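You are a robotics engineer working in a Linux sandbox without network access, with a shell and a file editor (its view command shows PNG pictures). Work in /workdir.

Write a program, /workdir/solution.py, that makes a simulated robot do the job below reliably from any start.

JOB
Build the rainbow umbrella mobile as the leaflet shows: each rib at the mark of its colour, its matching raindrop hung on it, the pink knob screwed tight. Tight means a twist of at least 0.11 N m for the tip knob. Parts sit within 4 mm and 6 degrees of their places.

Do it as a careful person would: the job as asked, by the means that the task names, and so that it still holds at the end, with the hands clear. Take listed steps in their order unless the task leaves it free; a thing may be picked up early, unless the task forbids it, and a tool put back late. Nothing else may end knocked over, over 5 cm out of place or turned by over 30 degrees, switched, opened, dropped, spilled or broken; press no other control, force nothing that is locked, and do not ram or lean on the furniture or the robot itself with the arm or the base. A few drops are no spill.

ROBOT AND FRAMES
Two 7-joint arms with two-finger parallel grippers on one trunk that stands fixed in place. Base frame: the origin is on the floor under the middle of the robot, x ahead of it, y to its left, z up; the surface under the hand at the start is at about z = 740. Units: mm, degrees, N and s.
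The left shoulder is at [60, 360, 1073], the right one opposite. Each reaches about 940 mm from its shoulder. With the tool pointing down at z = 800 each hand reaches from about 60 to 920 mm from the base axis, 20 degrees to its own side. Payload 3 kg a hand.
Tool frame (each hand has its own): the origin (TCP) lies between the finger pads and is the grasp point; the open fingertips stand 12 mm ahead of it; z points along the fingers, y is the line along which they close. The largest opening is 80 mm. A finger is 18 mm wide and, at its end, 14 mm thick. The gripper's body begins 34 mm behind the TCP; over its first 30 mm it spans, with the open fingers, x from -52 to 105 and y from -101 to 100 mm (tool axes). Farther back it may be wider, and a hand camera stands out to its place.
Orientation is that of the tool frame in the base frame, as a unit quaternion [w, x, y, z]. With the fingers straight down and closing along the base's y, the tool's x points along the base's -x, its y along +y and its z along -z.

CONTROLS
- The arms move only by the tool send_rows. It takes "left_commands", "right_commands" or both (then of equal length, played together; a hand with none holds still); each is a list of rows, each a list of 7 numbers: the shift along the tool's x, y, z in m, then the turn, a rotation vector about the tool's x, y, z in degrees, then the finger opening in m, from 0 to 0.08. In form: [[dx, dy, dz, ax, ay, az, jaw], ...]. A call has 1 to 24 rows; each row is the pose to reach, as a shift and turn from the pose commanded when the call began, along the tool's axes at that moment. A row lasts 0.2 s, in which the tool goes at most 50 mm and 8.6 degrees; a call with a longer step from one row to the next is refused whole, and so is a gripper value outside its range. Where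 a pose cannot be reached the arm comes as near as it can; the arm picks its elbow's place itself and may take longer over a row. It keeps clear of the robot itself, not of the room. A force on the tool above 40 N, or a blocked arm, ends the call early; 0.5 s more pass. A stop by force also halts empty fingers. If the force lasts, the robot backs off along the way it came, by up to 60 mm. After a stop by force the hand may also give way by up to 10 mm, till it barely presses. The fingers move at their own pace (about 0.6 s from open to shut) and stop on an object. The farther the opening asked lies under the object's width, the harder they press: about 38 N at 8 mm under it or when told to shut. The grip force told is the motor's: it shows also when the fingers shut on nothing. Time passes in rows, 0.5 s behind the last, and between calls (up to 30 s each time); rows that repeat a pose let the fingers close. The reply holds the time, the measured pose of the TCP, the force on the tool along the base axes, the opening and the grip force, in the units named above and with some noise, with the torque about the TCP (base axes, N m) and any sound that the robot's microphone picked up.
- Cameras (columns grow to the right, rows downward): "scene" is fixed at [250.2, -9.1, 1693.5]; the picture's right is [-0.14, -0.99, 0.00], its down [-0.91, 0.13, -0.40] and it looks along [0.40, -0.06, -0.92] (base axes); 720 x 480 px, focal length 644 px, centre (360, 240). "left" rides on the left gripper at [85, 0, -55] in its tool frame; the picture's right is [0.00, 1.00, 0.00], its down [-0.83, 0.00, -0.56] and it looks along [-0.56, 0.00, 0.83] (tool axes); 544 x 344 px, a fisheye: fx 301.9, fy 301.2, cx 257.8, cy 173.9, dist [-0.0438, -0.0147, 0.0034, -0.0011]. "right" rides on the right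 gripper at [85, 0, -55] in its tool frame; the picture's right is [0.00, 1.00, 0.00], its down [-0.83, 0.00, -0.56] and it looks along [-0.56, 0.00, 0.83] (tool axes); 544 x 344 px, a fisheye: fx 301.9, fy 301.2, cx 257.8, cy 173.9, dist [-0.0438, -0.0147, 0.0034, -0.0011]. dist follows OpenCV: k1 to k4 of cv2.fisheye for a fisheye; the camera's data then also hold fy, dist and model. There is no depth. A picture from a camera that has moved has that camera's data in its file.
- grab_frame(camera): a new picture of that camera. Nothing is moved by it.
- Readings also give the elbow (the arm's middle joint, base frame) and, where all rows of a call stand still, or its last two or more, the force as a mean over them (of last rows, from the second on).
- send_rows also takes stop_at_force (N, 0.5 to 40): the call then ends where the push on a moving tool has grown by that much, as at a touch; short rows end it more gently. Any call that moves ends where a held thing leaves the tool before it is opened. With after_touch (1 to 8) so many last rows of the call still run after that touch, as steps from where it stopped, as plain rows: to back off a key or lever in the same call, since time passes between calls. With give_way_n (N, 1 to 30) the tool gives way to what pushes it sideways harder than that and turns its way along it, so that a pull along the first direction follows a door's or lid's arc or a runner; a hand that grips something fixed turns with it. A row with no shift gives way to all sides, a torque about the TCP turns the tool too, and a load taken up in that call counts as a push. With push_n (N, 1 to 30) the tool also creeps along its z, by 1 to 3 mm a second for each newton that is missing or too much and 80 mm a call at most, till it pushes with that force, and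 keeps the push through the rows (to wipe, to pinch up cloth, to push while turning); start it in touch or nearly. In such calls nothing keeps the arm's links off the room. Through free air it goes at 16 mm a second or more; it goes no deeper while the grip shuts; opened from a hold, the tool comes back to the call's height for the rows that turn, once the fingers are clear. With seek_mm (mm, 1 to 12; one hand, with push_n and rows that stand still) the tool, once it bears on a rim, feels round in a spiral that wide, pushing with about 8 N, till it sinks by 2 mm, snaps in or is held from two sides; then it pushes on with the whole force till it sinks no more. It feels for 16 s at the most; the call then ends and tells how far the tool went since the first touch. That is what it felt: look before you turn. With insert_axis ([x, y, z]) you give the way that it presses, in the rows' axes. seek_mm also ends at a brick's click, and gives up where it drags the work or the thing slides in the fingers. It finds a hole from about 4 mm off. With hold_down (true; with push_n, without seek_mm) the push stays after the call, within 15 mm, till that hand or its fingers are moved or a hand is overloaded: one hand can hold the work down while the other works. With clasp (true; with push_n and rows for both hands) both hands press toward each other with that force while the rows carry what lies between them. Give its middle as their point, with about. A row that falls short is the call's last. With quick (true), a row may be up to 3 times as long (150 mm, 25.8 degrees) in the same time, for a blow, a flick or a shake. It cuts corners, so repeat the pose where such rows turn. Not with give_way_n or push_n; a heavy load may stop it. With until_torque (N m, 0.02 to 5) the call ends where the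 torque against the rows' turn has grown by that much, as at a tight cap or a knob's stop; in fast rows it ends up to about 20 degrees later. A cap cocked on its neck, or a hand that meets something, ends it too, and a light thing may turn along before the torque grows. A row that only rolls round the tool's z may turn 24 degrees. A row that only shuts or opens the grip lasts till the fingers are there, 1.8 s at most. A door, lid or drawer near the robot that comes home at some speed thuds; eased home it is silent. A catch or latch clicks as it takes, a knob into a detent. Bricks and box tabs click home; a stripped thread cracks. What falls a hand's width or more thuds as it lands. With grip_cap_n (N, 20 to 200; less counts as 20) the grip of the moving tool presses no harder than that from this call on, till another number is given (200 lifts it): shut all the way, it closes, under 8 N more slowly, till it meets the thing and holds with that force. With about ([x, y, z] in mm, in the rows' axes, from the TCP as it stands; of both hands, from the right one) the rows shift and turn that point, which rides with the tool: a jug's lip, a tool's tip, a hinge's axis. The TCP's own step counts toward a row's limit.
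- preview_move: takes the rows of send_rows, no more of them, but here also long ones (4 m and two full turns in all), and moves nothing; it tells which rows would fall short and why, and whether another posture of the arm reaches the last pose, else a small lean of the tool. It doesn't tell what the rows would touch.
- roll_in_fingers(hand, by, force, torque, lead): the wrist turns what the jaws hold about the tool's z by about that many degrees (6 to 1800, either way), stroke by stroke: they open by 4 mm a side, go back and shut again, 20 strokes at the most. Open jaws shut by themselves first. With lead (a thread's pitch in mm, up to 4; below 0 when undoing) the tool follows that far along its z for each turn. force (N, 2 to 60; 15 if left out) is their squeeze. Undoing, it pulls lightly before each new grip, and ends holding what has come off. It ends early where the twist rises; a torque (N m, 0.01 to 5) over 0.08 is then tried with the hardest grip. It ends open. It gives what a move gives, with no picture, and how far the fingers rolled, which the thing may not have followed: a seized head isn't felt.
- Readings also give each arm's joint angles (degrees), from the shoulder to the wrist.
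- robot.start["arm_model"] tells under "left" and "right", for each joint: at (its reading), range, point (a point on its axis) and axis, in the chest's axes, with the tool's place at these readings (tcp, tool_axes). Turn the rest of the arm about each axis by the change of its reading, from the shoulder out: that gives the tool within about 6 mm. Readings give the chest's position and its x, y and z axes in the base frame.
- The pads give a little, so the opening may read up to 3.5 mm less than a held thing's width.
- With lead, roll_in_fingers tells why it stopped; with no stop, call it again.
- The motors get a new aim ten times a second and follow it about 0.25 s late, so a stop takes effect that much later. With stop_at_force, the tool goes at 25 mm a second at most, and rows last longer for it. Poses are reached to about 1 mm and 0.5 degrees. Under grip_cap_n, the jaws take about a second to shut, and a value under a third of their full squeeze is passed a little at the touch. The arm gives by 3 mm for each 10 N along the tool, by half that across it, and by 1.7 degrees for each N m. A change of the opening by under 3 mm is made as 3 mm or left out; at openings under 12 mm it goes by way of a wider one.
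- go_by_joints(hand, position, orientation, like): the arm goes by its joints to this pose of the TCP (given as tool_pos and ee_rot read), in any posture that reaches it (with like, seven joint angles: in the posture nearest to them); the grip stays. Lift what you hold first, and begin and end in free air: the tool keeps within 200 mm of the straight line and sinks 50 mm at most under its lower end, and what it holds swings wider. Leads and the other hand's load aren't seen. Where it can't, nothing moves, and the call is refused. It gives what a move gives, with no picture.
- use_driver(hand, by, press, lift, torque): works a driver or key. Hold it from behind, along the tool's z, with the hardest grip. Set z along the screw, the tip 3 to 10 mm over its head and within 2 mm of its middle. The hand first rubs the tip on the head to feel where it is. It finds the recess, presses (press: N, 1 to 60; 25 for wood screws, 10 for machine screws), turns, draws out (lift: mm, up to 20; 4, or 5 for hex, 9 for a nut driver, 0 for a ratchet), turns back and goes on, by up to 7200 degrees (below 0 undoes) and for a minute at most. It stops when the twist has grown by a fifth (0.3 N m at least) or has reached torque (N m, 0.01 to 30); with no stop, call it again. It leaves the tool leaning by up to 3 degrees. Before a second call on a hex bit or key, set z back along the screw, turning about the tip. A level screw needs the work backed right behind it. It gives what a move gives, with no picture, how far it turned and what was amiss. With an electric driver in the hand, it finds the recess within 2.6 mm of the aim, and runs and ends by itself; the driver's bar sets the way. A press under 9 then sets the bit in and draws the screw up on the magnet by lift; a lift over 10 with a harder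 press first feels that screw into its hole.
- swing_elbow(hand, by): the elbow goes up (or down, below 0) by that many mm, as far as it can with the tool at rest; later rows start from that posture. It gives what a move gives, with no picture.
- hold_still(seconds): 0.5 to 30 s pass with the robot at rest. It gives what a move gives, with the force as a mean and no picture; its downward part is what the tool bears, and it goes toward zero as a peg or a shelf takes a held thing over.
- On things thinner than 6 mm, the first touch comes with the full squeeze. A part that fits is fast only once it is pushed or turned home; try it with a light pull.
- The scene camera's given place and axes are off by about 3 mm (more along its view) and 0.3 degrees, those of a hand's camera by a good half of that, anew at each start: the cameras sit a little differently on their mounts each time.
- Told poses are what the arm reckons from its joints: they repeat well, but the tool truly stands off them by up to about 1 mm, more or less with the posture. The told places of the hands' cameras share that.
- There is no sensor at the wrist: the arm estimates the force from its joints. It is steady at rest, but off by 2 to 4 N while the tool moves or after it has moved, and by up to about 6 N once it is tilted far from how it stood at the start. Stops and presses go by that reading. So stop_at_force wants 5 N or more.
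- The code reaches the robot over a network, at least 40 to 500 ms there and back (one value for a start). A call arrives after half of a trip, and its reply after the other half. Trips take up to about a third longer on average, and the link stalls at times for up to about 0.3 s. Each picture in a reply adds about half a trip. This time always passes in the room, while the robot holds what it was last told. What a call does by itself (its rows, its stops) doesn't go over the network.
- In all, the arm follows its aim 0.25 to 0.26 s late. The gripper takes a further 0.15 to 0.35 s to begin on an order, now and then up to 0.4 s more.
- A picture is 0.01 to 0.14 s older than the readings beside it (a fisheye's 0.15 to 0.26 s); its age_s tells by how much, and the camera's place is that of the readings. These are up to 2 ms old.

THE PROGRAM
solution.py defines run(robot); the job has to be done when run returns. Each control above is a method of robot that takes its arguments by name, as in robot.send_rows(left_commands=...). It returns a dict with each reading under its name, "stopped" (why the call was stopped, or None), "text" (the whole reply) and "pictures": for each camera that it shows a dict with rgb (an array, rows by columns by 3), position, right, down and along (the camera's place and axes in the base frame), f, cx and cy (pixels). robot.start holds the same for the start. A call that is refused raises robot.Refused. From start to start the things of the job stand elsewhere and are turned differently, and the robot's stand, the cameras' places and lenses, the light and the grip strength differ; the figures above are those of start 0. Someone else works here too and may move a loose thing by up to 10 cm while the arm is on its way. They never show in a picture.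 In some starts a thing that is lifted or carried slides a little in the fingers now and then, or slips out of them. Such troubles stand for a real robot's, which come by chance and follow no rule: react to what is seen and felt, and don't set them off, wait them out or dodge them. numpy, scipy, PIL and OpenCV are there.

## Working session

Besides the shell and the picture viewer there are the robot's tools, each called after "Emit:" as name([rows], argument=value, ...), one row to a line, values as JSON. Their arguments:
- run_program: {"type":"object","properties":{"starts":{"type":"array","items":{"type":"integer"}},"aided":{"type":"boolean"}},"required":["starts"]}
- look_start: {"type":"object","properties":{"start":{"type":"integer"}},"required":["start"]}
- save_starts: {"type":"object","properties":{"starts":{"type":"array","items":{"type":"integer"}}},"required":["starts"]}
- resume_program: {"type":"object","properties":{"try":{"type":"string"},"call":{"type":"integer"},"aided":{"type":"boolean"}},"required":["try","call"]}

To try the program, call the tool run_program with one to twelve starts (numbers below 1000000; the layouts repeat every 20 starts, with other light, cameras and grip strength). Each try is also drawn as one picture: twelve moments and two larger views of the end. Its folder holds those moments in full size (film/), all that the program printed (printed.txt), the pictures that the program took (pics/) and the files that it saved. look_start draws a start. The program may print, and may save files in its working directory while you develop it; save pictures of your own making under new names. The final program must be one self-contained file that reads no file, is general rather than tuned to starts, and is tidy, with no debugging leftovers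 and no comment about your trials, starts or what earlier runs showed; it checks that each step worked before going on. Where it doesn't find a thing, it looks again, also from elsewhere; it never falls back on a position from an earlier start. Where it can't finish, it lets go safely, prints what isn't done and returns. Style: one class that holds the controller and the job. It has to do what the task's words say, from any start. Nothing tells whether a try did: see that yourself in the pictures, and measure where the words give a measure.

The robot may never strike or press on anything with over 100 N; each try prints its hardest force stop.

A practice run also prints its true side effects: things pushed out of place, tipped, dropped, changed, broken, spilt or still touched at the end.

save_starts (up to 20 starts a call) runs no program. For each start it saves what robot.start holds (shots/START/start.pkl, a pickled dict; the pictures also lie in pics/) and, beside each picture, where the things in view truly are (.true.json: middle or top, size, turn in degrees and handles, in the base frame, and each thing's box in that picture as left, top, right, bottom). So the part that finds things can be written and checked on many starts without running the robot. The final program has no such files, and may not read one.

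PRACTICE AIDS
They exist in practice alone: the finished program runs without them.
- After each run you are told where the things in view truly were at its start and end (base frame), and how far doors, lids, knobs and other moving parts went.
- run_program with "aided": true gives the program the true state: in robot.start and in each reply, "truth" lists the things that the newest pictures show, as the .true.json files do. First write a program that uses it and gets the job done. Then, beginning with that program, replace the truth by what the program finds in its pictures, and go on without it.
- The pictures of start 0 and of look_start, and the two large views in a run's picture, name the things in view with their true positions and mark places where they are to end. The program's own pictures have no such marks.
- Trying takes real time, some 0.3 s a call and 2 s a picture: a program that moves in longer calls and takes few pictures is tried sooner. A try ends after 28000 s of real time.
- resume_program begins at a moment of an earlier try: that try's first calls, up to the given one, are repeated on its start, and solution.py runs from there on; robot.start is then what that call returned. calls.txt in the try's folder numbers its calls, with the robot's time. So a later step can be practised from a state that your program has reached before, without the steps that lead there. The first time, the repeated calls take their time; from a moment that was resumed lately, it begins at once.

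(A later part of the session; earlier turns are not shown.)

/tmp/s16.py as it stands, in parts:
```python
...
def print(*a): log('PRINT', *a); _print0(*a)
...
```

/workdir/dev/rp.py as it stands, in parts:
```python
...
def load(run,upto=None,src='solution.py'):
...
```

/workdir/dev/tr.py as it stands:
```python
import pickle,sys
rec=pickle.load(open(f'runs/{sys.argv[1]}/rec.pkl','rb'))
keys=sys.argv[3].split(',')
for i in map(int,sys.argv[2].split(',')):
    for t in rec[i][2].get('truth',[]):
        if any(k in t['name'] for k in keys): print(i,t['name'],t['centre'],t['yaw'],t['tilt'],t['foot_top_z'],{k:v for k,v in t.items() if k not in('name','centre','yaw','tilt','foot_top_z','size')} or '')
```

Emit:
run_program(starts=[302,303,305,306,308,310,313,314,315,317,318,319], aided=true)

```text
start 302: the program ran to its end; ended at 1118 s after 426 calls; force stops 0; side effects: none; picture: runs/016_start302/film.png
truly, at the start (base frame, mm): mobile stand middle [694.0, -203.0, 824.0], turned -7.0 degrees; umbrella rib middle [545.0, 83.0, 779.0], turned 90.0 degrees; raindrop pendant middle [650.0, -387.0, 784.0], turned -90.0 degrees; umbrella rib middle [650.0, 83.0, 779.0], turned 90.0 degrees; raindrop pendant middle [714.0, -387.0, 784.0], turned -90.0 degrees; umbrella rib middle [755.0, 83.0, 779.0], turned 90.0 degrees; raindrop pendant middle [554.0, -323.0, 784.0], turned -90.0 degrees; umbrella rib middle [615.0, 83.0, 779.0], turned 90.0 degrees; raindrop pendant middle [618.0, -323.0, 784.0], turned -90.0 degrees; umbrella rib middle [720.0, 83.0, 779.0], turned 90.0 degrees; raindrop pendant middle [682.0, -323.0, 784.0], turned -90.0 degrees; umbrella rib middle [580.0, 83.0, 779.0], turned 90.0 degrees; raindrop pendant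 middle [746.0, -323.0, 784.0], turned -90.0 degrees; umbrella rib middle [685.0, 83.0, 779.0], turned 90.0 degrees; raindrop pendant middle [586.0, -387.0, 784.0], turned -90.0 degrees; crown ring middle [623.0, -30.0, 746.0], turned -62.0 degrees
truly, at the end (base frame, mm): mobile stand middle [589.0, -141.0, 824.0], turned -16.0 degrees; umbrella rib middle [579.0, -79.0, 850.0], turned 99.0 degrees; raindrop pendant middle [573.0, -39.0, 821.0], turned -172.0 degrees; umbrella rib middle [535.0, -110.0, 850.0], turned 151.0 degrees; raindrop pendant middle [500.0, -91.0, 821.0], turned -119.0 degrees; umbrella rib middle [531.0, -163.0, 850.0], turned -159.0 degrees; raindrop pendant middle [492.0, -178.0, 821.0], turned -71.0 degrees; umbrella rib middle [572.0, -201.0, 850.0], turned -105.0 degrees; raindrop pendant middle [561.0, -241.0, 821.0], turned -14.0 degrees; umbrella rib middle [625.0, -191.0, 850.0], turned -55.0 degrees; raindrop pendant middle [649.0, -225.0, 821.0], turned -142.0 degrees; umbrella rib middle [651.0, -145.0, 849.0], turned -3.0 degrees; raindrop pendant middle [693.0, -147.0, 821.0], turned -90.0 degrees; umbrella rib middle [631.0, -94.0, 849.0], turned 48.0 degrees; raindrop pendant middle [657.0, -65.0, 821.0], turned -41.0 degrees; crown ring middle [589.0, -141.0, 892.0], turned -77.0 degrees

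start 303: the program ran to its end; ended at 871 s after 409 calls; force stops 0; side effects: none; picture: runs/016_start303/film.png
truly, at the start (base frame, mm): mobile stand middle [729.0, -33.0, 824.0], turned 63.0 degrees; umbrella rib middle [545.0, 183.0, 779.0], turned 90.0 degrees; raindrop pendant middle [650.0, -287.0, 784.0], turned -90.0 degrees; umbrella rib middle [650.0, 183.0, 779.0], turned 90.0 degrees; raindrop pendant middle [714.0, -287.0, 784.0], turned -90.0 degrees; umbrella rib middle [755.0, 183.0, 779.0], turned 90.0 degrees; raindrop pendant middle [554.0, -223.0, 784.0], turned -90.0 degrees; umbrella rib middle [615.0, 183.0, 779.0], turned 90.0 degrees; raindrop pendant middle [618.0, -223.0, 784.0], turned -90.0 degrees; umbrella rib middle [720.0, 183.0, 779.0], turned 90.0 degrees; raindrop pendant middle [682.0, -223.0, 784.0], turned -90.0 degrees; umbrella rib middle [580.0, 183.0, 779.0], turned 90.0 degrees; raindrop pendant middle [746.0, -223.0, 784.0], turned -90.0 degrees; umbrella rib middle [685.0, 183.0, 779.0], turned 90.0 degrees; raindrop pendant middle [586.0, -287.0, 784.0], turned -90.0 degrees; crown ring middle [520.0, 54.0, 746.0], turned -22.0 degrees
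truly, at the end (base frame, mm): mobile stand middle [558.0, -44.0, 824.0], turned -15.0 degrees; umbrella rib middle [547.0, 17.0, 850.0], turned 101.0 degrees; raindrop pendant middle [539.0, 57.0, 821.0], turned -170.0 degrees; umbrella rib middle [503.0, -15.0, 850.0], turned 152.0 degrees; raindrop pendant middle [466.0, 5.0, 821.0], turned -120.0 degrees; umbrella rib middle [501.0, -69.0, 850.0], turned -157.0 degrees; raindrop pendant middle [463.0, -86.0, 821.0], turned -70.0 degrees; umbrella rib middle [542.0, -104.0, 850.0], turned -105.0 degrees; raindrop pendant middle [531.0, -145.0, 821.0], turned -14.0 degrees; umbrella rib middle [595.0, -94.0, 850.0], turned -53.0 degrees; raindrop pendant middle [620.0, -127.0, 821.0], turned -143.0 degrees; umbrella rib middle [620.0, -47.0, 849.0], turned -2.0 degrees; raindrop pendant middle [662.0, -48.0, 821.0], turned -93.0 degrees; umbrella rib middle [597.0, 4.0, 849.0], turned 51.0 degrees; raindrop pendant middle [623.0, 35.0, 821.0], turned -42.0 degrees; crown ring middle [558.0, -43.0, 892.0], turned -34.0 degrees

start 305: the program ran to its end; ended at 1037 s after 339 calls; force stops 0; side effects: mobile drop orange is still touched; picture: runs/016_start305/film.png
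truly, at the start (base frame, mm): mobile stand middle [622.0, -4.0, 824.0], turned -161.0 degrees; umbrella rib middle [495.0, 183.0, 779.0], turned 90.0 degrees; raindrop pendant middle [600.0, -287.0, 784.0], turned -90.0 degrees; umbrella rib middle [600.0, 183.0, 779.0], turned 90.0 degrees; raindrop pendant middle [664.0, -287.0, 784.0], turned -90.0 degrees; umbrella rib middle [705.0, 183.0, 779.0], turned 90.0 degrees; raindrop pendant middle [504.0, -223.0, 784.0], turned -90.0 degrees; umbrella rib middle [565.0, 183.0, 779.0], turned 90.0 degrees; raindrop pendant middle [568.0, -223.0, 784.0], turned -90.0 degrees; umbrella rib middle [670.0, 183.0, 779.0], turned 90.0 degrees; raindrop pendant middle [632.0, -223.0, 784.0], turned -90.0 degrees; umbrella rib middle [530.0, 183.0, 779.0], turned 90.0 degrees; raindrop pendant middle [696.0, -223.0, 784.0], turned -90.0 degrees; umbrella rib middle [635.0, 183.0, 779.0], turned 90.0 degrees; raindrop pendant middle [536.0, -287.0, 784.0], turned -90.0 degrees; crown ring middle [760.0, 34.0, 746.0], turned 20.0 degrees
truly, at the end (base frame, mm): mobile stand middle [537.0, -55.0, 824.0], turned -63.0 degrees; umbrella rib middle [574.0, -5.0, 849.0], turned 54.0 degrees; raindrop pendant middle [599.0, 29.0, 821.0], turned -36.0 degrees; umbrella rib middle [523.0, 5.0, 850.0], turned 102.0 degrees; raindrop pendant middle [548.0, -157.0, 983.0], turned -180.0 degrees; umbrella rib middle [481.0, -29.0, 850.0], turned 155.0 degrees; raindrop pendant middle [504.0, -223.0, 784.0], turned -90.0 degrees; umbrella rib middle [481.0, -83.0, 850.0], turned -154.0 degrees; raindrop pendant middle [568.0, -223.0, 784.0], turned -90.0 degrees; umbrella rib middle [524.0, -116.0, 850.0], turned -102.0 degrees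; raindrop pendant middle [632.0, -223.0, 784.0], turned -90.0 degrees; umbrella rib middle [577.0, -103.0, 850.0], turned -50.0 degrees; raindrop pendant middle [696.0, -223.0, 784.0], turned -90.0 degrees; umbrella rib middle [599.0, -53.0, 850.0], turned 2.0 degrees; raindrop pendant middle [536.0, -287.0, 784.0], turned -90.0 degrees; crown ring middle [536.0, -54.0, 892.0], turned -122.0 degrees
orange raindrop: the orange raindrop did not go over its hook
orange raindrop: the orange raindrop did not go over its hook
orange raindrop: the stand has been moved

start 306: the program ran to its end; ended at 943 s after 419 calls; force stops 0; side effects: none; picture: runs/016_start306/film.png
truly, at the start (base frame, mm): mobile stand middle [696.0, -31.0, 824.0], turned 31.0 degrees; umbrella rib middle [495.0, 183.0, 779.0], turned 90.0 degrees; raindrop pendant middle [600.0, -287.0, 784.0], turned -90.0 degrees; umbrella rib middle [600.0, 183.0, 779.0], turned 90.0 degrees; raindrop pendant middle [664.0, -287.0, 784.0], turned -90.0 degrees; umbrella rib middle [705.0, 183.0, 779.0], turned 90.0 degrees; raindrop pendant middle [504.0, -223.0, 784.0], turned -90.0 degrees; umbrella rib middle [565.0, 183.0, 779.0], turned 90.0 degrees; raindrop pendant middle [568.0, -223.0, 784.0], turned -90.0 degrees; umbrella rib middle [670.0, 183.0, 779.0], turned 90.0 degrees; raindrop pendant middle [632.0, -223.0, 784.0], turned -90.0 degrees; umbrella rib middle [530.0, 183.0, 779.0], turned 90.0 degrees; raindrop pendant middle [696.0, -223.0, 784.0], turned -90.0 degrees; umbrella rib middle [635.0, 183.0, 779.0], turned 90.0 degrees; raindrop pendant middle [536.0, -287.0, 784.0], turned -90.0 degrees; crown ring middle [470.0, -44.0, 746.0], turned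 166.0 degrees
truly, at the end (base frame, mm): mobile stand middle [545.0, -45.0, 824.0], turned -91.0 degrees; umbrella rib middle [601.0, -19.0, 850.0], turned 25.0 degrees; raindrop pendant middle [639.0, -1.0, 821.0], turned -65.0 degrees; umbrella rib middle [559.0, 15.0, 850.0], turned 77.0 degrees; raindrop pendant middle [568.0, 55.0, 821.0], turned -13.0 degrees; umbrella rib middle [506.0, 4.0, 849.0], turned 128.0 degrees; raindrop pendant middle [481.0, 37.0, 821.0], turned -145.0 degrees; umbrella rib middle [483.0, -45.0, 850.0], turned 180.0 degrees; raindrop pendant middle [441.0, -44.0, 821.0], turned -92.0 degrees; umbrella rib middle [505.0, -93.0, 850.0], turned -130.0 degrees; raindrop pendant middle [479.0, -125.0, 821.0], turned -40.0 degrees; umbrella rib middle [558.0, -106.0, 850.0], turned -78.0 degrees; raindrop pendant middle [567.0, -146.0, 821.0], turned -163.0 degrees; umbrella rib middle [600.0, -73.0, 850.0], turned -27.0 degrees; raindrop pendant middle [637.0, -91.0, 821.0], turned -119.0 degrees; crown ring middle [545.0, -45.0, 892.0], turned 74.0 degrees

start 308: the program ran to its end; ended at 795 s after 382 calls; force stops 0; side effects: none; picture: runs/016_start308/film.png
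truly, at the start (base frame, mm): mobile stand middle [625.0, -15.0, 824.0], turned 160.0 degrees; umbrella rib middle [495.0, 183.0, 779.0], turned 90.0 degrees; raindrop pendant middle [600.0, -287.0, 784.0], turned -90.0 degrees; umbrella rib middle [600.0, 183.0, 779.0], turned 90.0 degrees; raindrop pendant middle [664.0, -287.0, 784.0], turned -90.0 degrees; umbrella rib middle [705.0, 183.0, 779.0], turned 90.0 degrees; raindrop pendant middle [504.0, -223.0, 784.0], turned -90.0 degrees; umbrella rib middle [565.0, 183.0, 779.0], turned 90.0 degrees; raindrop pendant middle [568.0, -223.0, 784.0], turned -90.0 degrees; umbrella rib middle [670.0, 183.0, 779.0], turned 90.0 degrees; raindrop pendant middle [632.0, -223.0, 784.0], turned -90.0 degrees; umbrella rib middle [530.0, 183.0, 779.0], turned 90.0 degrees; raindrop pendant middle [696.0, -223.0, 784.0], turned -90.0 degrees; umbrella rib middle [635.0, 183.0, 779.0], turned 90.0 degrees; raindrop pendant middle [536.0, -287.0, 784.0], turned -90.0 degrees; crown ring middle [758.0, -37.0, 746.0], turned 47.0 degrees
truly, at the end (base frame, mm): mobile stand middle [548.0, -39.0, 824.0], turned 127.0 degrees; umbrella rib middle [519.0, -94.0, 850.0], turned -117.0 degrees; raindrop pendant middle [501.0, -131.0, 821.0], turned -24.0 degrees; umbrella rib middle [572.0, -96.0, 850.0], turned -66.0 degrees; raindrop pendant middle [589.0, -133.0, 821.0], turned -154.0 degrees; umbrella rib middle [607.0, -55.0, 850.0], turned -15.0 degrees; raindrop pendant middle [648.0, -66.0, 821.0], turned -104.0 degrees; umbrella rib middle [597.0, -2.0, 850.0], turned 37.0 degrees; raindrop pendant middle [630.0, 24.0, 821.0], turned -54.0 degrees; umbrella rib middle [550.0, 23.0, 850.0], turned 87.0 degrees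; raindrop pendant middle [552.0, 65.0, 821.0], turned 1.0 degrees; umbrella rib middle [500.0, 2.0, 850.0], turned 140.0 degrees; raindrop pendant middle [469.0, 28.0, 821.0], turned -131.0 degrees; umbrella rib middle [487.0, -50.0, 850.0], turned -170.0 degrees; raindrop pendant middle [446.0, -57.0, 821.0], turned -81.0 degrees; crown ring middle [548.0, -39.0, 892.0], turned 97.0 degrees

start 310: the program ran to its end; ended at 1467 s after 477 calls; force stops 1, the hardest at 40 N; side effects: none; picture: runs/016_start310/film.png
truly, at the start (base frame, mm): mobile stand middle [548.0, -39.0, 824.0], turned -90.0 degrees; umbrella rib middle [495.0, 183.0, 779.0], turned 90.0 degrees; raindrop pendant middle [600.0, -287.0, 784.0], turned -90.0 degrees; umbrella rib middle [600.0, 183.0, 779.0], turned 90.0 degrees; raindrop pendant middle [664.0, -287.0, 784.0], turned -90.0 degrees; umbrella rib middle [705.0, 183.0, 779.0], turned 90.0 degrees; raindrop pendant middle [504.0, -223.0, 784.0], turned -90.0 degrees; umbrella rib middle [565.0, 183.0, 779.0], turned 90.0 degrees; raindrop pendant middle [568.0, -223.0, 784.0], turned -90.0 degrees; umbrella rib middle [670.0, 183.0, 779.0], turned 90.0 degrees; raindrop pendant middle [632.0, -223.0, 784.0], turned -90.0 degrees; umbrella rib middle [530.0, 183.0, 779.0], turned 90.0 degrees; raindrop pendant middle [696.0, -223.0, 784.0], turned -90.0 degrees; umbrella rib middle [635.0, 183.0, 779.0], turned 90.0 degrees; raindrop pendant middle [536.0, -287.0, 784.0], turned -90.0 degrees; crown ring middle [717.0, -6.0, 746.0], turned 170.0 degrees
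truly, at the end (base frame, mm): mobile stand middle [541.0, -37.0, 824.0], turned 55.0 degrees; umbrella rib middle [480.0, -27.0, 850.0], turned 170.0 degrees; raindrop pendant middle [439.0, -20.0, 821.0], turned -99.0 degrees; umbrella rib middle [495.0, -79.0, 850.0], turned -138.0 degrees; raindrop pendant middle [464.0, -107.0, 821.0], turned -49.0 degrees; umbrella rib middle [545.0, -99.0, 850.0], turned -86.0 degrees; raindrop pendant middle [548.0, -141.0, 821.0], turned -175.0 degrees; umbrella rib middle [592.0, -73.0, 850.0], turned -35.0 degrees; raindrop pendant middle [625.0, -95.0, 821.0], turned -123.0 degrees; umbrella rib middle [600.0, -20.0, 850.0], turned 16.0 degrees; raindrop pendant middle [639.0, -8.0, 821.0], turned -77.0 degrees; umbrella rib middle [564.0, 21.0, 850.0], turned 68.0 degrees; raindrop pendant middle [580.0, 59.0, 821.0], turned -22.0 degrees; umbrella rib middle [511.0, 18.0, 849.0], turned 118.0 degrees; raindrop pendant middle [493.0, 53.0, 821.0], turned -152.0 degrees; crown ring middle [541.0, -38.0, 892.0], turned 39.0 degrees
knob: the knob does not get tight
yellow raindrop: the yellow raindrop did not go over its hook

    MobileBuilder(robot).run()
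    ~~~~~~~~~~~~~~~~~~~~~~~~^^
  File "solution.py", line 1223, in run
    self.park(hand)
    ~~~~~~~~~^^^^^^
  File "solution.py", line 698, in park
    self.travel(hand, rest)
    ~~~~~~~~~~~^^^^^^^^^^^^
  File "solution.py", line 690, in travel
    self.go(hand, corner)
    ~~~~~~~^^^^^^^^^^^^^^
  File "solution.py", line 654, in go
    raise Trouble(f"the {hand} hand did not get where it should")
<run_path>.Trouble: the right hand did not get where it should

start 313: the program ran to its end; ended at 465 s after 257 calls; force stops 0; side effects: none; picture: runs/016_start313/film.png
truly, at the start (base frame, mm): mobile stand middle [628.0, -20.0, 824.0], turned -137.0 degrees; umbrella rib middle [495.0, 183.0, 779.0], turned 90.0 degrees; raindrop pendant middle [600.0, -287.0, 784.0], turned -90.0 degrees; umbrella rib middle [600.0, 183.0, 779.0], turned 90.0 degrees; raindrop pendant middle [664.0, -287.0, 784.0], turned -90.0 degrees; umbrella rib middle [705.0, 183.0, 779.0], turned 90.0 degrees; raindrop pendant middle [504.0, -223.0, 784.0], turned -90.0 degrees; umbrella rib middle [565.0, 183.0, 779.0], turned 90.0 degrees; raindrop pendant middle [568.0, -223.0, 784.0], turned -90.0 degrees; umbrella rib middle [670.0, 183.0, 779.0], turned 90.0 degrees; raindrop pendant middle [632.0, -223.0, 784.0], turned -90.0 degrees; umbrella rib middle [530.0, 183.0, 779.0], turned 90.0 degrees; raindrop pendant middle [696.0, -223.0, 784.0], turned -90.0 degrees; umbrella rib middle [635.0, 183.0, 779.0], turned 90.0 degrees; raindrop pendant middle [536.0, -287.0, 784.0], turned -90.0 degrees; crown ring middle [470.0, -105.0, 746.0], turned 127.0 degrees
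truly, at the end (base frame, mm): mobile stand middle [548.0, -36.0, 824.0], turned -135.0 degrees; umbrella rib middle [607.0, -57.0, 849.0], turned -19.0 degrees; raindrop pendant middle [600.0, -287.0, 784.0], turned -90.0 degrees; umbrella rib middle [601.0, -3.0, 849.0], turned 32.0 degrees; raindrop pendant middle [664.0, -287.0, 784.0], turned -90.0 degrees; umbrella rib middle [555.0, 26.0, 849.0], turned 84.0 degrees; raindrop pendant middle [504.0, -223.0, 784.0], turned -90.0 degrees; umbrella rib middle [504.0, 8.0, 849.0], turned 135.0 degrees; raindrop pendant middle [568.0, -223.0, 784.0], turned -90.0 degrees; umbrella rib middle [486.0, -43.0, 849.0], turned -173.0 degrees; raindrop pendant middle [632.0, -223.0, 784.0], turned -90.0 degrees; umbrella rib middle [515.0, -89.0, 849.0], turned -122.0 degrees; raindrop pendant middle [696.0, -223.0, 784.0], turned -90.0 degrees; umbrella rib middle [569.0, -95.0, 849.0], turned -71.0 degrees; raindrop pendant middle [536.0, -287.0, 784.0], turned -90.0 degrees; crown ring middle [548.0, -36.0, 893.0], turned 147.0 degrees
purple rib: the left hand did not get where it should
knob: the right hand did not get where it should
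knob: the right hand did not get where it should
knob: the right hand did not get where it should

start 314: the program ran to its end; ended at 875 s after 392 calls; force stops 0; side effects: none; picture: runs/016_start314/film.png
truly, at the start (base frame, mm): mobile stand middle [689.0, -94.0, 824.0], turned -5.0 degrees; umbrella rib middle [545.0, 83.0, 779.0], turned 90.0 degrees; raindrop pendant middle [650.0, -387.0, 784.0], turned -90.0 degrees; umbrella rib middle [650.0, 83.0, 779.0], turned 90.0 degrees; raindrop pendant middle [714.0, -387.0, 784.0], turned -90.0 degrees; umbrella rib middle [755.0, 83.0, 779.0], turned 90.0 degrees; raindrop pendant middle [554.0, -323.0, 784.0], turned -90.0 degrees; umbrella rib middle [615.0, 83.0, 779.0], turned 90.0 degrees; raindrop pendant middle [618.0, -323.0, 784.0], turned -90.0 degrees; umbrella rib middle [720.0, 83.0, 779.0], turned 90.0 degrees; raindrop pendant middle [682.0, -323.0, 784.0], turned -90.0 degrees; umbrella rib middle [580.0, 83.0, 779.0], turned 90.0 degrees; raindrop pendant middle [746.0, -323.0, 784.0], turned -90.0 degrees; umbrella rib middle [685.0, 83.0, 779.0], turned 90.0 degrees; raindrop pendant middle [586.0, -387.0, 784.0], turned -90.0 degrees; crown ring middle [802.0, -105.0, 746.0], turned 159.0 degrees
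truly, at the end (base frame, mm): mobile stand middle [586.0, -138.0, 824.0], turned -20.0 degrees; umbrella rib middle [580.0, -76.0, 850.0], turned 96.0 degrees; raindrop pendant middle [575.0, -35.0, 821.0], turned -174.0 degrees; umbrella rib middle [533.0, -105.0, 850.0], turned 148.0 degrees; raindrop pendant middle [498.0, -83.0, 821.0], turned -122.0 degrees; umbrella rib middle [528.0, -159.0, 850.0], turned -160.0 degrees; raindrop pendant middle [489.0, -173.0, 821.0], turned -74.0 degrees; umbrella rib middle [566.0, -197.0, 850.0], turned -109.0 degrees; raindrop pendant middle [552.0, -236.0, 821.0], turned -21.0 degrees; umbrella rib middle [619.0, -191.0, 850.0], turned -58.0 degrees; raindrop pendant middle [641.0, -226.0, 821.0], turned -147.0 degrees; umbrella rib middle [648.0, -145.0, 850.0], turned -7.0 degrees; raindrop pendant middle [689.0, -150.0, 821.0], turned -96.0 degrees; umbrella rib middle [631.0, -95.0, 849.0], turned 44.0 degrees; raindrop pendant middle [661.0, -66.0, 821.0], turned -44.0 degrees; crown ring middle [586.0, -138.0, 892.0], turned -175.0 degrees
blue raindrop: the blue raindrop did not go over its hook

start 315: the program ran to its end; ended at 427 s after 228 calls; force stops 0; side effects: none; picture: runs/016_start315/film.png
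truly, at the start (base frame, mm): mobile stand middle [657.0, -74.0, 824.0], turned 6.0 degrees; umbrella rib middle [495.0, 183.0, 779.0], turned 90.0 degrees; raindrop pendant middle [600.0, -287.0, 784.0], turned -90.0 degrees; umbrella rib middle [600.0, 183.0, 779.0], turned 90.0 degrees; raindrop pendant middle [664.0, -287.0, 784.0], turned -90.0 degrees; umbrella rib middle [705.0, 183.0, 779.0], turned 90.0 degrees; raindrop pendant middle [504.0, -223.0, 784.0], turned -90.0 degrees; umbrella rib middle [565.0, 183.0, 779.0], turned 90.0 degrees; raindrop pendant middle [568.0, -223.0, 784.0], turned -90.0 degrees; umbrella rib middle [670.0, 183.0, 779.0], turned 90.0 degrees; raindrop pendant middle [632.0, -223.0, 784.0], turned -90.0 degrees; umbrella rib middle [530.0, 183.0, 779.0], turned 90.0 degrees; raindrop pendant middle [696.0, -223.0, 784.0], turned -90.0 degrees; umbrella rib middle [635.0, 183.0, 779.0], turned 90.0 degrees; raindrop pendant middle [536.0, -287.0, 784.0], turned -90.0 degrees; crown ring middle [538.0, -47.0, 746.0], turned -62.0 degrees
truly, at the end (base frame, mm): mobile stand middle [550.0, -38.0, 824.0], turned 19.0 degrees; umbrella rib middle [506.0, 7.0, 849.0], turned 135.0 degrees; raindrop pendant middle [600.0, -287.0, 784.0], turned -90.0 degrees; umbrella rib middle [488.0, -44.0, 849.0], turned -174.0 degrees; raindrop pendant middle [664.0, -287.0, 784.0], turned -90.0 degrees; umbrella rib middle [517.0, -90.0, 849.0], turned -122.0 degrees; raindrop pendant middle [504.0, -223.0, 784.0], turned -90.0 degrees; umbrella rib middle [570.0, -97.0, 849.0], turned -71.0 degrees; raindrop pendant middle [568.0, -223.0, 784.0], turned -90.0 degrees; umbrella rib middle [609.0, -59.0, 849.0], turned -19.0 degrees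; raindrop pendant middle [632.0, -223.0, 784.0], turned -90.0 degrees; umbrella rib middle [603.0, -4.0, 849.0], turned 32.0 degrees; raindrop pendant middle [696.0, -223.0, 784.0], turned -90.0 degrees; umbrella rib middle [557.0, 24.0, 849.0], turned 83.0 degrees; raindrop pendant middle [536.0, -287.0, 784.0], turned -90.0 degrees; crown ring middle [550.0, -37.0, 893.0], turned -68.0 degrees
knob: the right hand did not get where it should
knob: the right hand did not get where it should
knob: the right hand did not get where it should

start 317: the program ran to its end; ended at 808 s after 365 calls; force stops 0; side effects: mobile drop red is still touched; picture: runs/016_start317/film.png
truly, at the start (base frame, mm): mobile stand middle [741.0, -150.0, 824.0], turned 129.0 degrees; umbrella rib middle [545.0, 83.0, 779.0], turned 90.0 degrees; raindrop pendant middle [650.0, -387.0, 784.0], turned -90.0 degrees; umbrella rib middle [650.0, 83.0, 779.0], turned 90.0 degrees; raindrop pendant middle [714.0, -387.0, 784.0], turned -90.0 degrees; umbrella rib middle [755.0, 83.0, 779.0], turned 90.0 degrees; raindrop pendant middle [554.0, -323.0, 784.0], turned -90.0 degrees; umbrella rib middle [615.0, 83.0, 779.0], turned 90.0 degrees; raindrop pendant middle [618.0, -323.0, 784.0], turned -90.0 degrees; umbrella rib middle [720.0, 83.0, 779.0], turned 90.0 degrees; raindrop pendant middle [682.0, -323.0, 784.0], turned -90.0 degrees; umbrella rib middle [580.0, 83.0, 779.0], turned 90.0 degrees; raindrop pendant middle [746.0, -323.0, 784.0], turned -90.0 degrees; umbrella rib middle [685.0, 83.0, 779.0], turned 90.0 degrees; raindrop pendant middle [586.0, -387.0, 784.0], turned -90.0 degrees; crown ring middle [567.0, -41.0, 746.0], turned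 124.0 degrees
truly, at the end (base frame, mm): mobile stand middle [594.0, -136.0, 824.0], turned 25.0 degrees; umbrella rib middle [545.0, -97.0, 849.0], turned 141.0 degrees; raindrop pendant middle [590.0, -256.0, 970.0], turned -180.0 degrees; umbrella rib middle [533.0, -150.0, 850.0], turned -167.0 degrees; raindrop pendant middle [714.0, -387.0, 784.0], turned -90.0 degrees; umbrella rib middle [566.0, -192.0, 850.0], turned -115.0 degrees; raindrop pendant middle [554.0, -323.0, 784.0], turned -90.0 degrees; umbrella rib middle [619.0, -193.0, 850.0], turned -66.0 degrees; raindrop pendant middle [618.0, -323.0, 784.0], turned -90.0 degrees; umbrella rib middle [654.0, -151.0, 850.0], turned -13.0 degrees; raindrop pendant middle [682.0, -323.0, 784.0], turned -90.0 degrees; umbrella rib middle [642.0, -97.0, 850.0], turned 40.0 degrees; raindrop pendant middle [746.0, -323.0, 784.0], turned -90.0 degrees; umbrella rib middle [594.0, -74.0, 849.0], turned 90.0 degrees; raindrop pendant middle [586.0, -387.0, 784.0], turned -90.0 degrees; crown ring middle [593.0, -137.0, 892.0], turned 47.0 degrees
red raindrop: the red raindrop slid in the fingers
red raindrop: the red raindrop slid in the fingers
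red raindrop: the red raindrop slid in the fingers

start 318: the program ran to its end; ended at 907 s after 445 calls; force stops 0; side effects: none; picture: runs/016_start318/film.png
truly, at the start (base frame, mm): mobile stand middle [598.0, -37.0, 824.0], turned 115.0 degrees; umbrella rib middle [495.0, 183.0, 779.0], turned 90.0 degrees; raindrop pendant middle [600.0, -287.0, 784.0], turned -90.0 degrees; umbrella rib middle [600.0, 183.0, 779.0], turned 90.0 degrees; raindrop pendant middle [664.0, -287.0, 784.0], turned -90.0 degrees; umbrella rib middle [705.0, 183.0, 779.0], turned 90.0 degrees; raindrop pendant middle [504.0, -223.0, 784.0], turned -90.0 degrees; umbrella rib middle [565.0, 183.0, 779.0], turned 90.0 degrees; raindrop pendant middle [568.0, -223.0, 784.0], turned -90.0 degrees; umbrella rib middle [670.0, 183.0, 779.0], turned 90.0 degrees; raindrop pendant middle [632.0, -223.0, 784.0], turned -90.0 degrees; umbrella rib middle [530.0, 183.0, 779.0], turned 90.0 degrees; raindrop pendant middle [696.0, -223.0, 784.0], turned -90.0 degrees; umbrella rib middle [635.0, 183.0, 779.0], turned 90.0 degrees; raindrop pendant middle [536.0, -287.0, 784.0], turned -90.0 degrees; crown ring middle [445.0, -251.0, 746.0], turned -168.0 degrees
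truly, at the end (base frame, mm): mobile stand middle [545.0, -35.0, 824.0], turned 69.0 degrees; umbrella rib middle [483.0, -40.0, 850.0], turned -175.0 degrees; raindrop pendant middle [441.0, -44.0, 821.0], turned -90.0 degrees; umbrella rib middle [510.0, -86.0, 850.0], turned -124.0 degrees; raindrop pendant middle [487.0, -121.0, 821.0], turned -33.0 degrees; umbrella rib middle [563.0, -94.0, 849.0], turned -73.0 degrees; raindrop pendant middle [576.0, -134.0, 821.0], turned -163.0 degrees; umbrella rib middle [602.0, -58.0, 850.0], turned -21.0 degrees; raindrop pendant middle [641.0, -73.0, 821.0], turned -115.0 degrees; umbrella rib middle [598.0, -4.0, 849.0], turned 30.0 degrees; raindrop pendant middle [634.0, 17.0, 821.0], turned -57.0 degrees; umbrella rib middle [554.0, 26.0, 850.0], turned 81.0 degrees; raindrop pendant middle [560.0, 68.0, 821.0], turned -8.0 degrees; umbrella rib middle [502.0, 10.0, 850.0], turned 133.0 degrees; raindrop pendant middle [473.0, 41.0, 821.0], turned -136.0 degrees; crown ring middle [545.0, -35.0, 892.0], turned -109.0 degrees
blue rib: the left hand did not get where it should
knob: the knob slid in the fingers

    MobileBuilder(robot).run()
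    ~~~~~~~~~~~~~~~~~~~~~~~~^^
  File "solution.py", line 1223, in run
    self.park(hand)
    ~~~~~~~~~^^^^^^
  File "solution.py", line 698, in park
    self.travel(hand, rest)
    ~~~~~~~~~~~^^^^^^^^^^^^
  File "solution.py", line 690, in travel
    self.go(hand, corner)
    ~~~~~~~^^^^^^^^^^^^^^
  File "solution.py", line 654, in go
    raise Trouble(f"the {hand} hand did not get where it should")
<run_path>.Trouble: the right hand did not get where it should

start 319: the program ran to its end; ended at 481 s after 214 calls; force stops 0; side effects: none; picture: runs/016_start319/film.png
truly, at the start (base frame, mm): mobile stand middle [648.0, -16.0, 824.0], turned 94.0 degrees; umbrella rib middle [495.0, 183.0, 779.0], turned 90.0 degrees; raindrop pendant middle [600.0, -287.0, 784.0], turned -90.0 degrees; umbrella rib middle [600.0, 183.0, 779.0], turned 90.0 degrees; raindrop pendant middle [664.0, -287.0, 784.0], turned -90.0 degrees; umbrella rib middle [705.0, 183.0, 779.0], turned 90.0 degrees; raindrop pendant middle [504.0, -223.0, 784.0], turned -90.0 degrees; umbrella rib middle [565.0, 183.0, 779.0], turned 90.0 degrees; raindrop pendant middle [568.0, -223.0, 784.0], turned -90.0 degrees; umbrella rib middle [670.0, 183.0, 779.0], turned 90.0 degrees; raindrop pendant middle [632.0, -223.0, 784.0], turned -90.0 degrees; umbrella rib middle [530.0, 183.0, 779.0], turned 90.0 degrees; raindrop pendant middle [696.0, -223.0, 784.0], turned -90.0 degrees; umbrella rib middle [635.0, 183.0, 779.0], turned 90.0 degrees; raindrop pendant middle [536.0, -287.0, 784.0], turned -90.0 degrees; crown ring middle [433.0, -221.0, 746.0], turned 72.0 degrees
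truly, at the end (base frame, mm): mobile stand middle [551.0, -36.0, 824.0], turned 79.0 degrees; umbrella rib middle [490.0, -52.0, 849.0], turned -165.0 degrees; raindrop pendant middle [600.0, -287.0, 784.0], turned -90.0 degrees; umbrella rib middle [525.0, -93.0, 849.0], turned -114.0 degrees; raindrop pendant middle [664.0, -287.0, 784.0], turned -90.0 degrees; umbrella rib middle [579.0, -92.0, 849.0], turned -63.0 degrees; raindrop pendant middle [504.0, -223.0, 784.0], turned -90.0 degrees; umbrella rib middle [612.0, -48.0, 849.0], turned -11.0 degrees; raindrop pendant middle [568.0, -223.0, 784.0], turned -90.0 degrees; umbrella rib middle [598.0, 5.0, 849.0], turned 40.0 degrees; raindrop pendant middle [632.0, -223.0, 784.0], turned -90.0 degrees; umbrella rib middle [549.0, 26.0, 849.0], turned 92.0 degrees; raindrop pendant middle [696.0, -223.0, 784.0], turned -90.0 degrees; umbrella rib middle [501.0, 1.0, 849.0], turned 143.0 degrees; raindrop pendant middle [536.0, -287.0, 784.0], turned -90.0 degrees; crown ring middle [550.0, -37.0, 893.0], turned 163.0 degrees
red rib: the right hand did not get where it should
knob: the right hand did not get where it should
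knob: the right hand did not get where it should
knob: the right hand did not get where it should
```

```bash
cd /workdir; for s in 310 313 315 318 319; do echo == $s; grep -B2 -E "^PRINT.*did not get where|^Traceback" runs/016_start$s/log.txt | grep -v "^--" | cut -c1-200 | head -7; done; grep -c "go_b" runs/016_*/log.txt | tr '\n' ' '; grep -h "LOST\|leant\|REFUSED" runs/016_*/log.txt | cut -c1-150 | sort | uniq -c
```

```text
== 310
#477 send r 13  p [ 387.8 -197.5 1070.5] F [-1.2  1.5 -0.6] M 0.08 w 21.8 t 1467.2 STOP stopped in row 10 (right hand): the force on the tool passed its limit at 40 N (the readin
     text: the right forearm leant on something, up to 58 N
Traceback (most recent call last):
== 313
   far end [-0. -0. -0.]
#193 send l 7 {'stop_at_force': 8.0} p [566.4 -77.7 906.9] F [-0.5  0.7  2.4] M 0.0 w 2.8 t 330.6 STOP stopped in row 6 (left hand): the force on the tool changed by as much as was asked; the c
PRINT purple rib: the left hand did not get where it should
===== tighten_knob knob
#255 send r 21  p [548.3 -37.2 963.8] F [-0.7 -0.5  0.2] M -0.06 w 42.1 t 462.9 
PRINT knob: the right hand did not get where it should
#256 send r 17  p [548.4 -36.2 963.9] F [-0.8 -0.7  0.4] M -0.09 w 42.1 t 464.4 
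== 315
===== tighten_knob knob
#226 send r 21  p [549.9 -37.6 963.2] F [-0.3 -0.5  2.2] M 0.0 w 42.0 t 425.0 
PRINT knob: the right hand did not get where it should
#227 send r 17  p [550.  -38.1 962.9] F [-0.5 -0.2  2.1] M 0.02 w 42.0 t 425.8 
PRINT knob: the right hand did not get where it should
#228 send r 17  p [549.9 -38.1 962.9] F [-0.5 -0.2  2.1] M 0.03 w 42.0 t 426.6 
PRINT knob: the right hand did not get where it should
== 318
#165 send l 2  p [530.3 161.2 806.4] F [ 0.4 -0.1 -1.3] M 0.17 w 3.7 t 323.6 
#166 send l 4  p [530.  160.9 830.8] F [-0.5 -0.4 -1.5] M 0.05 w 0.0 t 324.8 STOP stopped in row 4 (left hand): the held thing left the tool; the commanded pose is now the 
PRINT blue rib: the left hand did not get where it should
#445 send r 13  p [ 378.4 -208.4 1072. ] F [ 0.9 -0.5 -0.1] M -0.08 w 21.9 t 906.8 STOP stopped in row 10 (right hand): the arm was blocked; the commanded pose is now the measure
     text: the right forearm leant on something, up to 34 N
Traceback (most recent call last):
== 319
#36 send r 12  p [ 363.9 -305.7 1109.3] F [0.2 0.2 0.1] M -0.09 w 37.8 t 75.0 STOP stopped in row 11 (right hand): the arm was blocked; the commanded pose is now the measure
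     text: the right forearm leant on something, up to 43 N
PRINT red rib: the right hand did not get where it should
===== tighten_knob knob
#212 send r 21  p [549.8 -35.1 963.9] F [-0.8  0.8  0.6] M 0.07 w 41.7 t 479.2 
PRINT knob: the right hand did not get where it should
#213 send r 17  p [549.8 -35.2 963.9] F [0.  0.6 0.2] M 0.05 w 41.7 t 480.2 
runs/016_start302/log.txt:10 runs/016_start303/log.txt:13 runs/016_start305/log.txt:17 runs/016_start306/log.txt:16 runs/016_start308/log.txt:9 runs/016_start310/log.txt:21 runs/016_start313/log.txt:12 runs/016_start314/log.txt:11 runs/016_start315/log.txt:8 runs/016_start317/log.txt:27 runs/016_start318/log.txt:20 runs/016_start319/log.txt:4       1      text: the right forearm leant on something, up to 34 N
      1      text: the right forearm leant on something, up to 43 N
      1      text: the right forearm leant on something, up to 58 N
      1 LOST blue rib [530.3 143.  781.   90.2   0.3  -0.3] taken [530.3 161.2 806.4  90.2   0.6 179.7]
```

```bash
cd /workdir && cat > dev/jn.py <<'E'
import pickle,numpy as np,sys
np.set_printoptions(suppress=True,precision=0,linewidth=220)
rec=pickle.load(open(f'runs/{sys.argv[1]}/rec.pkl','rb')); h=sys.argv[2]
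for i in range(int(sys.argv[3]),min(len(rec),int(sys.argv[4])+1)):
    n,k,r=rec[i]
    if h+'_commands' in k or k.get('hand')==h: print(i,n[:5],np.array(r[h+'_tool_pos']),np.array(r[h+'_elbow']),np.array(r[h+'_joint angles']),np.array(k.get('like',[])),r['clock'],(r['text'].split('\n')[-1][:80] if n=='go_by_joints' else ''))
E
python3 dev/jn.py 016_start319 right 30 36;python3 dev/jn.py 016_start319 right 203 214; python3 dev/jn.py 016_start310 right 470 477;  python3 dev/jn.py 016_start318 right 438 445; python3 - <<'E'
import pickle
rec=pickle.load(open('runs/016_start319/rec.pkl','rb'))
print([l for l in rec[212][2]['text'].split('\n') if not l.startswith(('left_','right_'))])
import numpy as np
print(np.round(rec[212][1]['right_commands'],3)[[0,1,2,-1]].tolist())
E
```

```text
30 send_ [548. -36. 885.] [ 215. -248. 1338.] [ 38.  21.  -4. 120.   2.  39. -35.] [] 64.4 
31 send_ [548. -36. 878.] [ 218. -246. 1335.] [ 38.  22.  -4. 120.   3.  38. -35.] [] 66.3 
32 send_ [548. -36. 878.] [ 218. -246. 1335.] [ 38.  22.  -4. 120.   3.  38. -35.] [] 67.9 
33 send_ [548. -36. 938.] [ 195. -264. 1355.] [ 37.  16.  -4. 119.   2.  46. -34.] [] 70.2 
35 send_ [548. -36. 960.] [ 187. -271. 1360.] [ 37.  14.  -4. 118.   1.  48. -34.] [] 72.1 
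36 send_ [ 364. -306. 1109.] [-101. -432. 1348.] [ 20. -47.  -8. 154.  -6.  73.   8.] [] 75.0 
204 send_ [550. -37. 949.] [ 200. -278. 1357.] [ 27.  15.   7. 118.  -2.  48. -50.] [] 430.4 
206 send_ [549. -37. 930.] [ 207. -274. 1352.] [ 27.  17.   6. 119.  -3.  45. -49.] [] 433.2 
207 send_ [549. -37. 923.] [ 209. -273. 1350.] [ 27.  17.   6. 119.  -3.  44. -48.] [] 436.3 
208 send_ [551. -37. 920.] [ 212. -273. 1349.] [ 26.  18.   7. 119.  -4.  43. -48.] [] 453.9 
209 roll_ [551. -36. 920.] [ 178. -219. 1343.] [ 63.  21. -31. 118.  15.  45. 119.] [] 474.3 
210 send_ [551. -36. 965.] [ 160. -227. 1354.] [ 72.  18. -40. 117.  15.  51. 119.] [] 476.3 
212 send_ [550. -35. 964.] [  87.  -35. 1055.] [  99.   97. -106.  111.   91.  107.  119.] [] 479.2 
213 send_ [550. -35. 964.] [  87.  -35. 1056.] [  99.   97. -106.  111.   91.  107.  119.] [] 480.2 
214 send_ [550. -35. 964.] [  87.  -35. 1056.] [  99.   97. -106.  111.   91.  107.  119.] [] 481.3 
470 send_ [486.  64. 864.] [ 199. -188. 1313.] [ 53.  28.  -5. 111. -17.  48.  33.] [] 1456.5 
472 send_ [488.  63. 859.] [ 202. -186. 1310.] [ 53.  29.  -5. 111. -17.  48.  32.] [] 1459.0 
473 send_ [488.  63. 859.] [ 202. -186. 1310.] [ 53.  29.  -5. 111. -17.  48.  32.] [] 1460.7 
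474 send_ [483.  72. 898.] [ 191. -196. 1323.] [ 53.  25.  -5. 110. -16.  52.  32.] [] 1462.5 
476 send_ [483.  72. 960.] [ 176. -215. 1342.] [ 53.  20.  -4. 108. -15.  59.  30.] [] 1464.5 
477 send_ [ 388. -198. 1070.] [  -1. -444. 1383.] [ 43. -32. -14. 149. -14.  65.  28.] [] 1467.2 
438 send_ [468.  47. 864.] [ 192. -209. 1331.] [ 50.  23.  -2. 120. -24.  40.  23.] [] 897.4 
440 send_ [469.  47. 858.] [ 194. -206. 1328.] [ 50.  24.  -2. 120. -25.  39.  24.] [] 899.2 
441 send_ [469.  46. 858.] [ 194. -206. 1328.] [ 50.  24.  -2. 120. -25.  39.  24.] [] 900.6 
442 send_ [462.  54. 896.] [ 179. -219. 1343.] [ 50.  20.  -1. 120. -23.  44.  23.] [] 902.1 
444 send_ [461.  54. 960.] [ 159. -243. 1361.] [ 50.  13.   0. 118. -21.  51.  20.] [] 903.5 
445 send_ [ 378. -208. 1072.] [ -26. -433. 1379.] [ 35. -35.  -7. 151. -10.  65.  20.] [] 906.8 
['clock: 479.2', 'right hand out of reach, approached as far as the arm can: row 6 (row 6: joint 2, 7 at its end (1 is at the shoulder); short by 0.0 mm and 10.0 degrees)', "right joints allow a turn about the tool's z of: [0.0, -320.0]", 'chest position: [-0.1, 0.0, 1073.0]', 'chest axes: [[1.0, 0.0001, 0.0], [-0.0001, 1.0, 0.0], [0.0, 0.0, 1.0]]', 'stops so far: 1']
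[[0.0, -0.0, 0.0, -0.004, 0.011, 3.917, 0.042], [0.0, -0.0, 0.0, -0.011, 0.033, 11.752, 0.042], [0.0, -0.0, 0.0, -0.019, 0.053, 19.586, 0.042], [0.001, -0.002, 0.004, -0.048, 0.213, 148.857, 0.042]]
```

```bash
cd /workdir && awk '/===== hang_raindrop red/,/===== xx/' runs/016_start317/log.txt | grep -v "fit.* stand" | grep -v "share 0.[0-4]" | sed 's/ F \[.*\] M [-0-9.]*//; s/ t [0-9.]* *$//' | cut -c1-150 | sed -n '9,44p'; python3 dev/tr.py 016_start317 $(awk '/===== hang_raindrop red/,/===== xx/' runs/016_start317/log.txt | grep picture | sed -n '2,5p' | tr -d '#' | cut -d' ' -f1 | paste -sd,) drop | awk '$6>860'
```

```text
#262 send r 2  p [ 650.1 -387.   820.5] w 3.8
#263 send r 4  p [ 650.1 -387.   846.5] w 3.8
#264 send r 6  p [ 649.9 -387.6 1014.2] w 3.8
#265 send r 11  p [ 487.6  -53.  1015.9] w 3.8
#266 picture right
   far end [1.11 0.   0.63]
   fit141 rib 0 x1 v1 d [-1.02 -0.49 -0.12  0.07 -0.39  1.06] share 0.99 n 135 at [ 576.9 -123.1  828.   142.4    1.2   -0. ]
#267 send r 9  p [488.  -52.9 863.7] w 3.8
#268 picture right
   fit142 rib 0 x1 v2 d [-1.39 -0.75 -1.12  0.2  -0.47  0.97] share 0.96 n 266 at [ 577.3 -123.1  827.   142.3    1.1    0.1]
   far end [-1.17 -0.   -0.65]
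#269 send r 6  p [ 488.1  -53.  1015.3] w 3.8
#270 send r 11  p [ 589.5 -257.  1019.9] w 3.8
#271 send l 18  p [ 574.3  -91.3 1094.4] w 15.7
#272 picture left
#273 send l 18  p [ 338.9  339.4 1129.4] w 15.7
   fit145 raindrop 0 x1 v1 d [-1.73 -0.11 -0.42  0.02 19.74  0.01] share 0.92 n 76 at [ 591.2 -257.1 1020.4 -180.   -19.6 -179.7]
   fit146 raindrop 0 x1 v1 d [-1.75 -0.1  -0.43  0.02  9.76  0.01] share 0.92 n 76 at [ 591.2 -257.1 1020.4 -179.9   -9.6 -179.7]
   fit147 raindrop 0 x1 v1 d [-1.76 -0.11 -0.42  0.02 -0.23  0.  ] share 0.92 n 76 at [ 591.3 -257.1 1020.4 -179.9    0.3 -179.8]
   fit148 raindrop 0 x1 v1 d [ -1.81  -0.11  -0.43   0.02 -10.17  -0.  ] share 0.93 n 77 at [ 591.3 -257.1 1020.4 -179.8   10.3 -179.7]
#274 picture right
   far end [-0.02  0.   -0.01]
#275 send r 9  p [ 488.4  -53.4 1015.8] w 3.8
#276 picture right
   far end [1.91 0.   1.09]
#277 send r 9  p [ 589.7 -256.  1019.4] w 3.8
#278 send l 18  p [ 574.   -91.2 1096.2] w 15.7
#279 picture left
#280 send l 18  p [ 339.6  339.9 1128.3] w 15.7
   fit157 raindrop 0 x1 v1 d [-1.21 -0.09  0.45  0.02 10.19  0.01] share 0.93 n 76 at [ 591.3 -256.8 1019.4  180.   -10.3 -180. ]
   fit158 raindrop 0 x1 v1 d [-1.25 -0.09  0.44  0.01  0.24  0.01] share 0.93 n 76 at [ 591.3 -256.8 1019.5  180.    -0.4 -180. ]
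   fit159 raindrop 0 x1 v1 d [-1.27 -0.08  0.44  0.01 -9.73 -0.  ] share 0.93 n 76 at [ 591.4 -256.8 1019.5 -180.     9.6 -180. ]
#281 picture right
   far end [ 0.61 -0.    0.35]
#282 send r 9  p [ 489.6  -53.6 1015.5] w 3.8
#283 picture right
266 raindrop pendant [489.0, -54.0, 980.0] -128.0 2 [938.0, 1021.0] 
272 raindrop pendant [589.0, -256.0, 984.0] -180.0 0 [942.0, 1025.0] 
274 raindrop pendant [589.0, -256.0, 984.0] -180.0 0 [942.0, 1025.0] 
```

```bash
cd /workdir && awk '/===== hang_raindrop orange/,/===== xx/' runs/016_start305/log.txt | grep -v "share 0.[0-4]" | sed 's/ M [-0-9.]*//; s/ t [0-9.]* *$//' | cut -c1-150 | sed -n '11,34p'; python3 dev/slides.py 2>/dev/null >/dev/null; sed -i 's/015_/016_/' dev/slides.py; python3 dev/slides.py | cut -c1-420
```

```text
#289 send r 6  p [ 665.2 -286.6 1014.8] F [-1.3 -1.1 -1.5] w 4.0
#290 send r 12  p [ 503.9   94.8 1014.1] F [ 0.8 -0.2  1. ] w 4.0
#291 picture right
   fit175 stand None x1 v1 d [ 0.29  1.58 -0.08 -0.    0.   -0.11] share 0.97 n 32 at [531.7 -38.  827.9  52.3   0.   -0. ]
   far end [-0.17  0.   -0.09]
   fit176 rib 1 x1 v1 d [-0.4  -0.13  0.03  0.23 -1.1  -0.83] share 0.96 n 135 at [526.9 -18.  828.  102.9   0.4   0.2]
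#292 send r 9  p [501.4  92.6 865.5] F [ 0.6 -0.5  0.5] w 4.0
#293 picture right
   fit177 rib 1 x1 v2 d [-0.11 -0.05  0.88  0.   -0.82 -0.77] share 0.73 n 214 at [526.8 -17.7 828.8 103.    0.7  -0. ]
   far end [-0.21  0.   -0.11]
#294 send r 3 {'stop_at_force': 8.0} p [502.6  89.4 865.3] F [ 1.   0.4 -0.3] w 4.0
#295 send r 3  p [502.   89.  866.1] F [0.2 0.2 0. ] w 4.0
#296 send r 15 {'stop_at_force': 6.0} p [504.2  78.2 865.9] F [-0.8 -0.2 -0.3] w 4.0 t 960.7 STOP stopped in row 11 (right hand): the force on the too
#297 picture right
   fit178 rib 1 x1 v1 d [-7.11  0.   -0.04 -0.06 -0.03 -0.07] share 0.62 n 75 at [528.4 -24.6 828.8 102.9   0.6  -0.1]
#298 send r 14  p [497.9 105.8 865.4] F [-0.7 -0.2  0.8] w 4.0
PRINT orange raindrop: the orange raindrop did not go over its hook
#299 send r 15  p [ 498.   105.5 1015.3] F [ 0.7  0.2 -0.8] w 4.0
#300 send r 9  p [ 547.5 -156.8 1020.2] F [-0.3 -0.4  0.4] w 4.0
#301 go_b r 0 {'hand': 'right', 'position': [547.5, -156.8, 1020.2], 'orientation': [0.0, 0.002, 1.0, -0.002], 'like': [22.711364377770295, 0.0, 0.0, 
#302 send l 18  p [ 533.     8.1 1094.3] F [-1.5  0.7  0.4] w 15.8
#303 go_b l 0 {'hand': 'left', 'position': [533.0, 8.1, 1094.3], 'orientation': [0.205, 0.675, 0.678, -0.207], 'like': [26.39088419848929, -1.0, 0.0, 
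#304 picture left
#305 go_b l 0 {'hand': 'left', 'position': [532.8, 8.5, 1094.3], 'orientation': [0.205, 0.675, 0.678, -0.207], 'like': [26.361649734853195, -1.1, 0.0,
runs/016_start302 | 427 | 40
runs/016_start303 | 410 | 40 | #307 yellow raindrop [-0.5  0.4 -4.8] tilt 3 vs 3 | #311 yellow raindrop [-0.5 -0.2 -7.6] tilt 0 vs 0 | #398 purple raindrop [-2.1 -0.6 -2.3] tilt 16 vs 16 | #402 purple raindrop [-1.8  0.  -2.7] tilt 16 vs 16
runs/016_start305 | 340 | 32
runs/016_start306 | 420 | 43
runs/016_start308 | 383 | 37
runs/016_start310 | 478 | 49 | #167 purple rib [-0.8 -0.4 -5.5] tilt 1 vs 0 | #169 purple rib [-0.3  0.1 -5.7] tilt 1 vs 0 | #352 yellow raindrop [-1.  -0.1 -3. ] tilt 16 vs 16
runs/016_start313 | 258 | 24 | #101 yellow rib [-1.3 -0.5 -4.9] tilt 2 vs 0 | #106 yellow rib [-1.1 -0.4 -6.1] tilt 1 vs 0 | #111 yellow rib [-0.8  0.2 -3.4] tilt 1 vs 0 | #113 yellow rib [ 0.   0.3 -4.4] tilt 1 vs 0 | #190 purple rib [ -1.3   0.5 -17.1] tilt 0 vs 0 | #192 purple rib [ -1.4   0.5 -17.5] tilt 1 vs 0 | #199 purple rib [ -0.4   0.4 -17.5] tilt 1 vs 0
runs/016_start314 | 393 | 42
runs/016_start315 | 229 | 16
runs/016_start317 | 366 | 54 | #333 red raindrop [-0.5 -0.3 -3.6] tilt 16 vs 16 | #338 red raindrop [-0.9 -0.6 -4.2] tilt 0 vs 0 | #343 red raindrop [ 0.5  0.5 -4.2] tilt 1 vs 1 | #347 red raindrop [ 0.5 -0.6 -3.5] tilt 0 vs 0
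runs/016_start318 | 446 | 44 | #95 yellow rib [-2.6  0.2 -6.9] tilt 3 vs 0 | #102 yellow rib [-1.9  0.1 -7.4] tilt 3 vs 0 | #166 SLIPOUT ['blue rib'] z=830.8,1130.1
runs/016_start319 | 215 | 16
```

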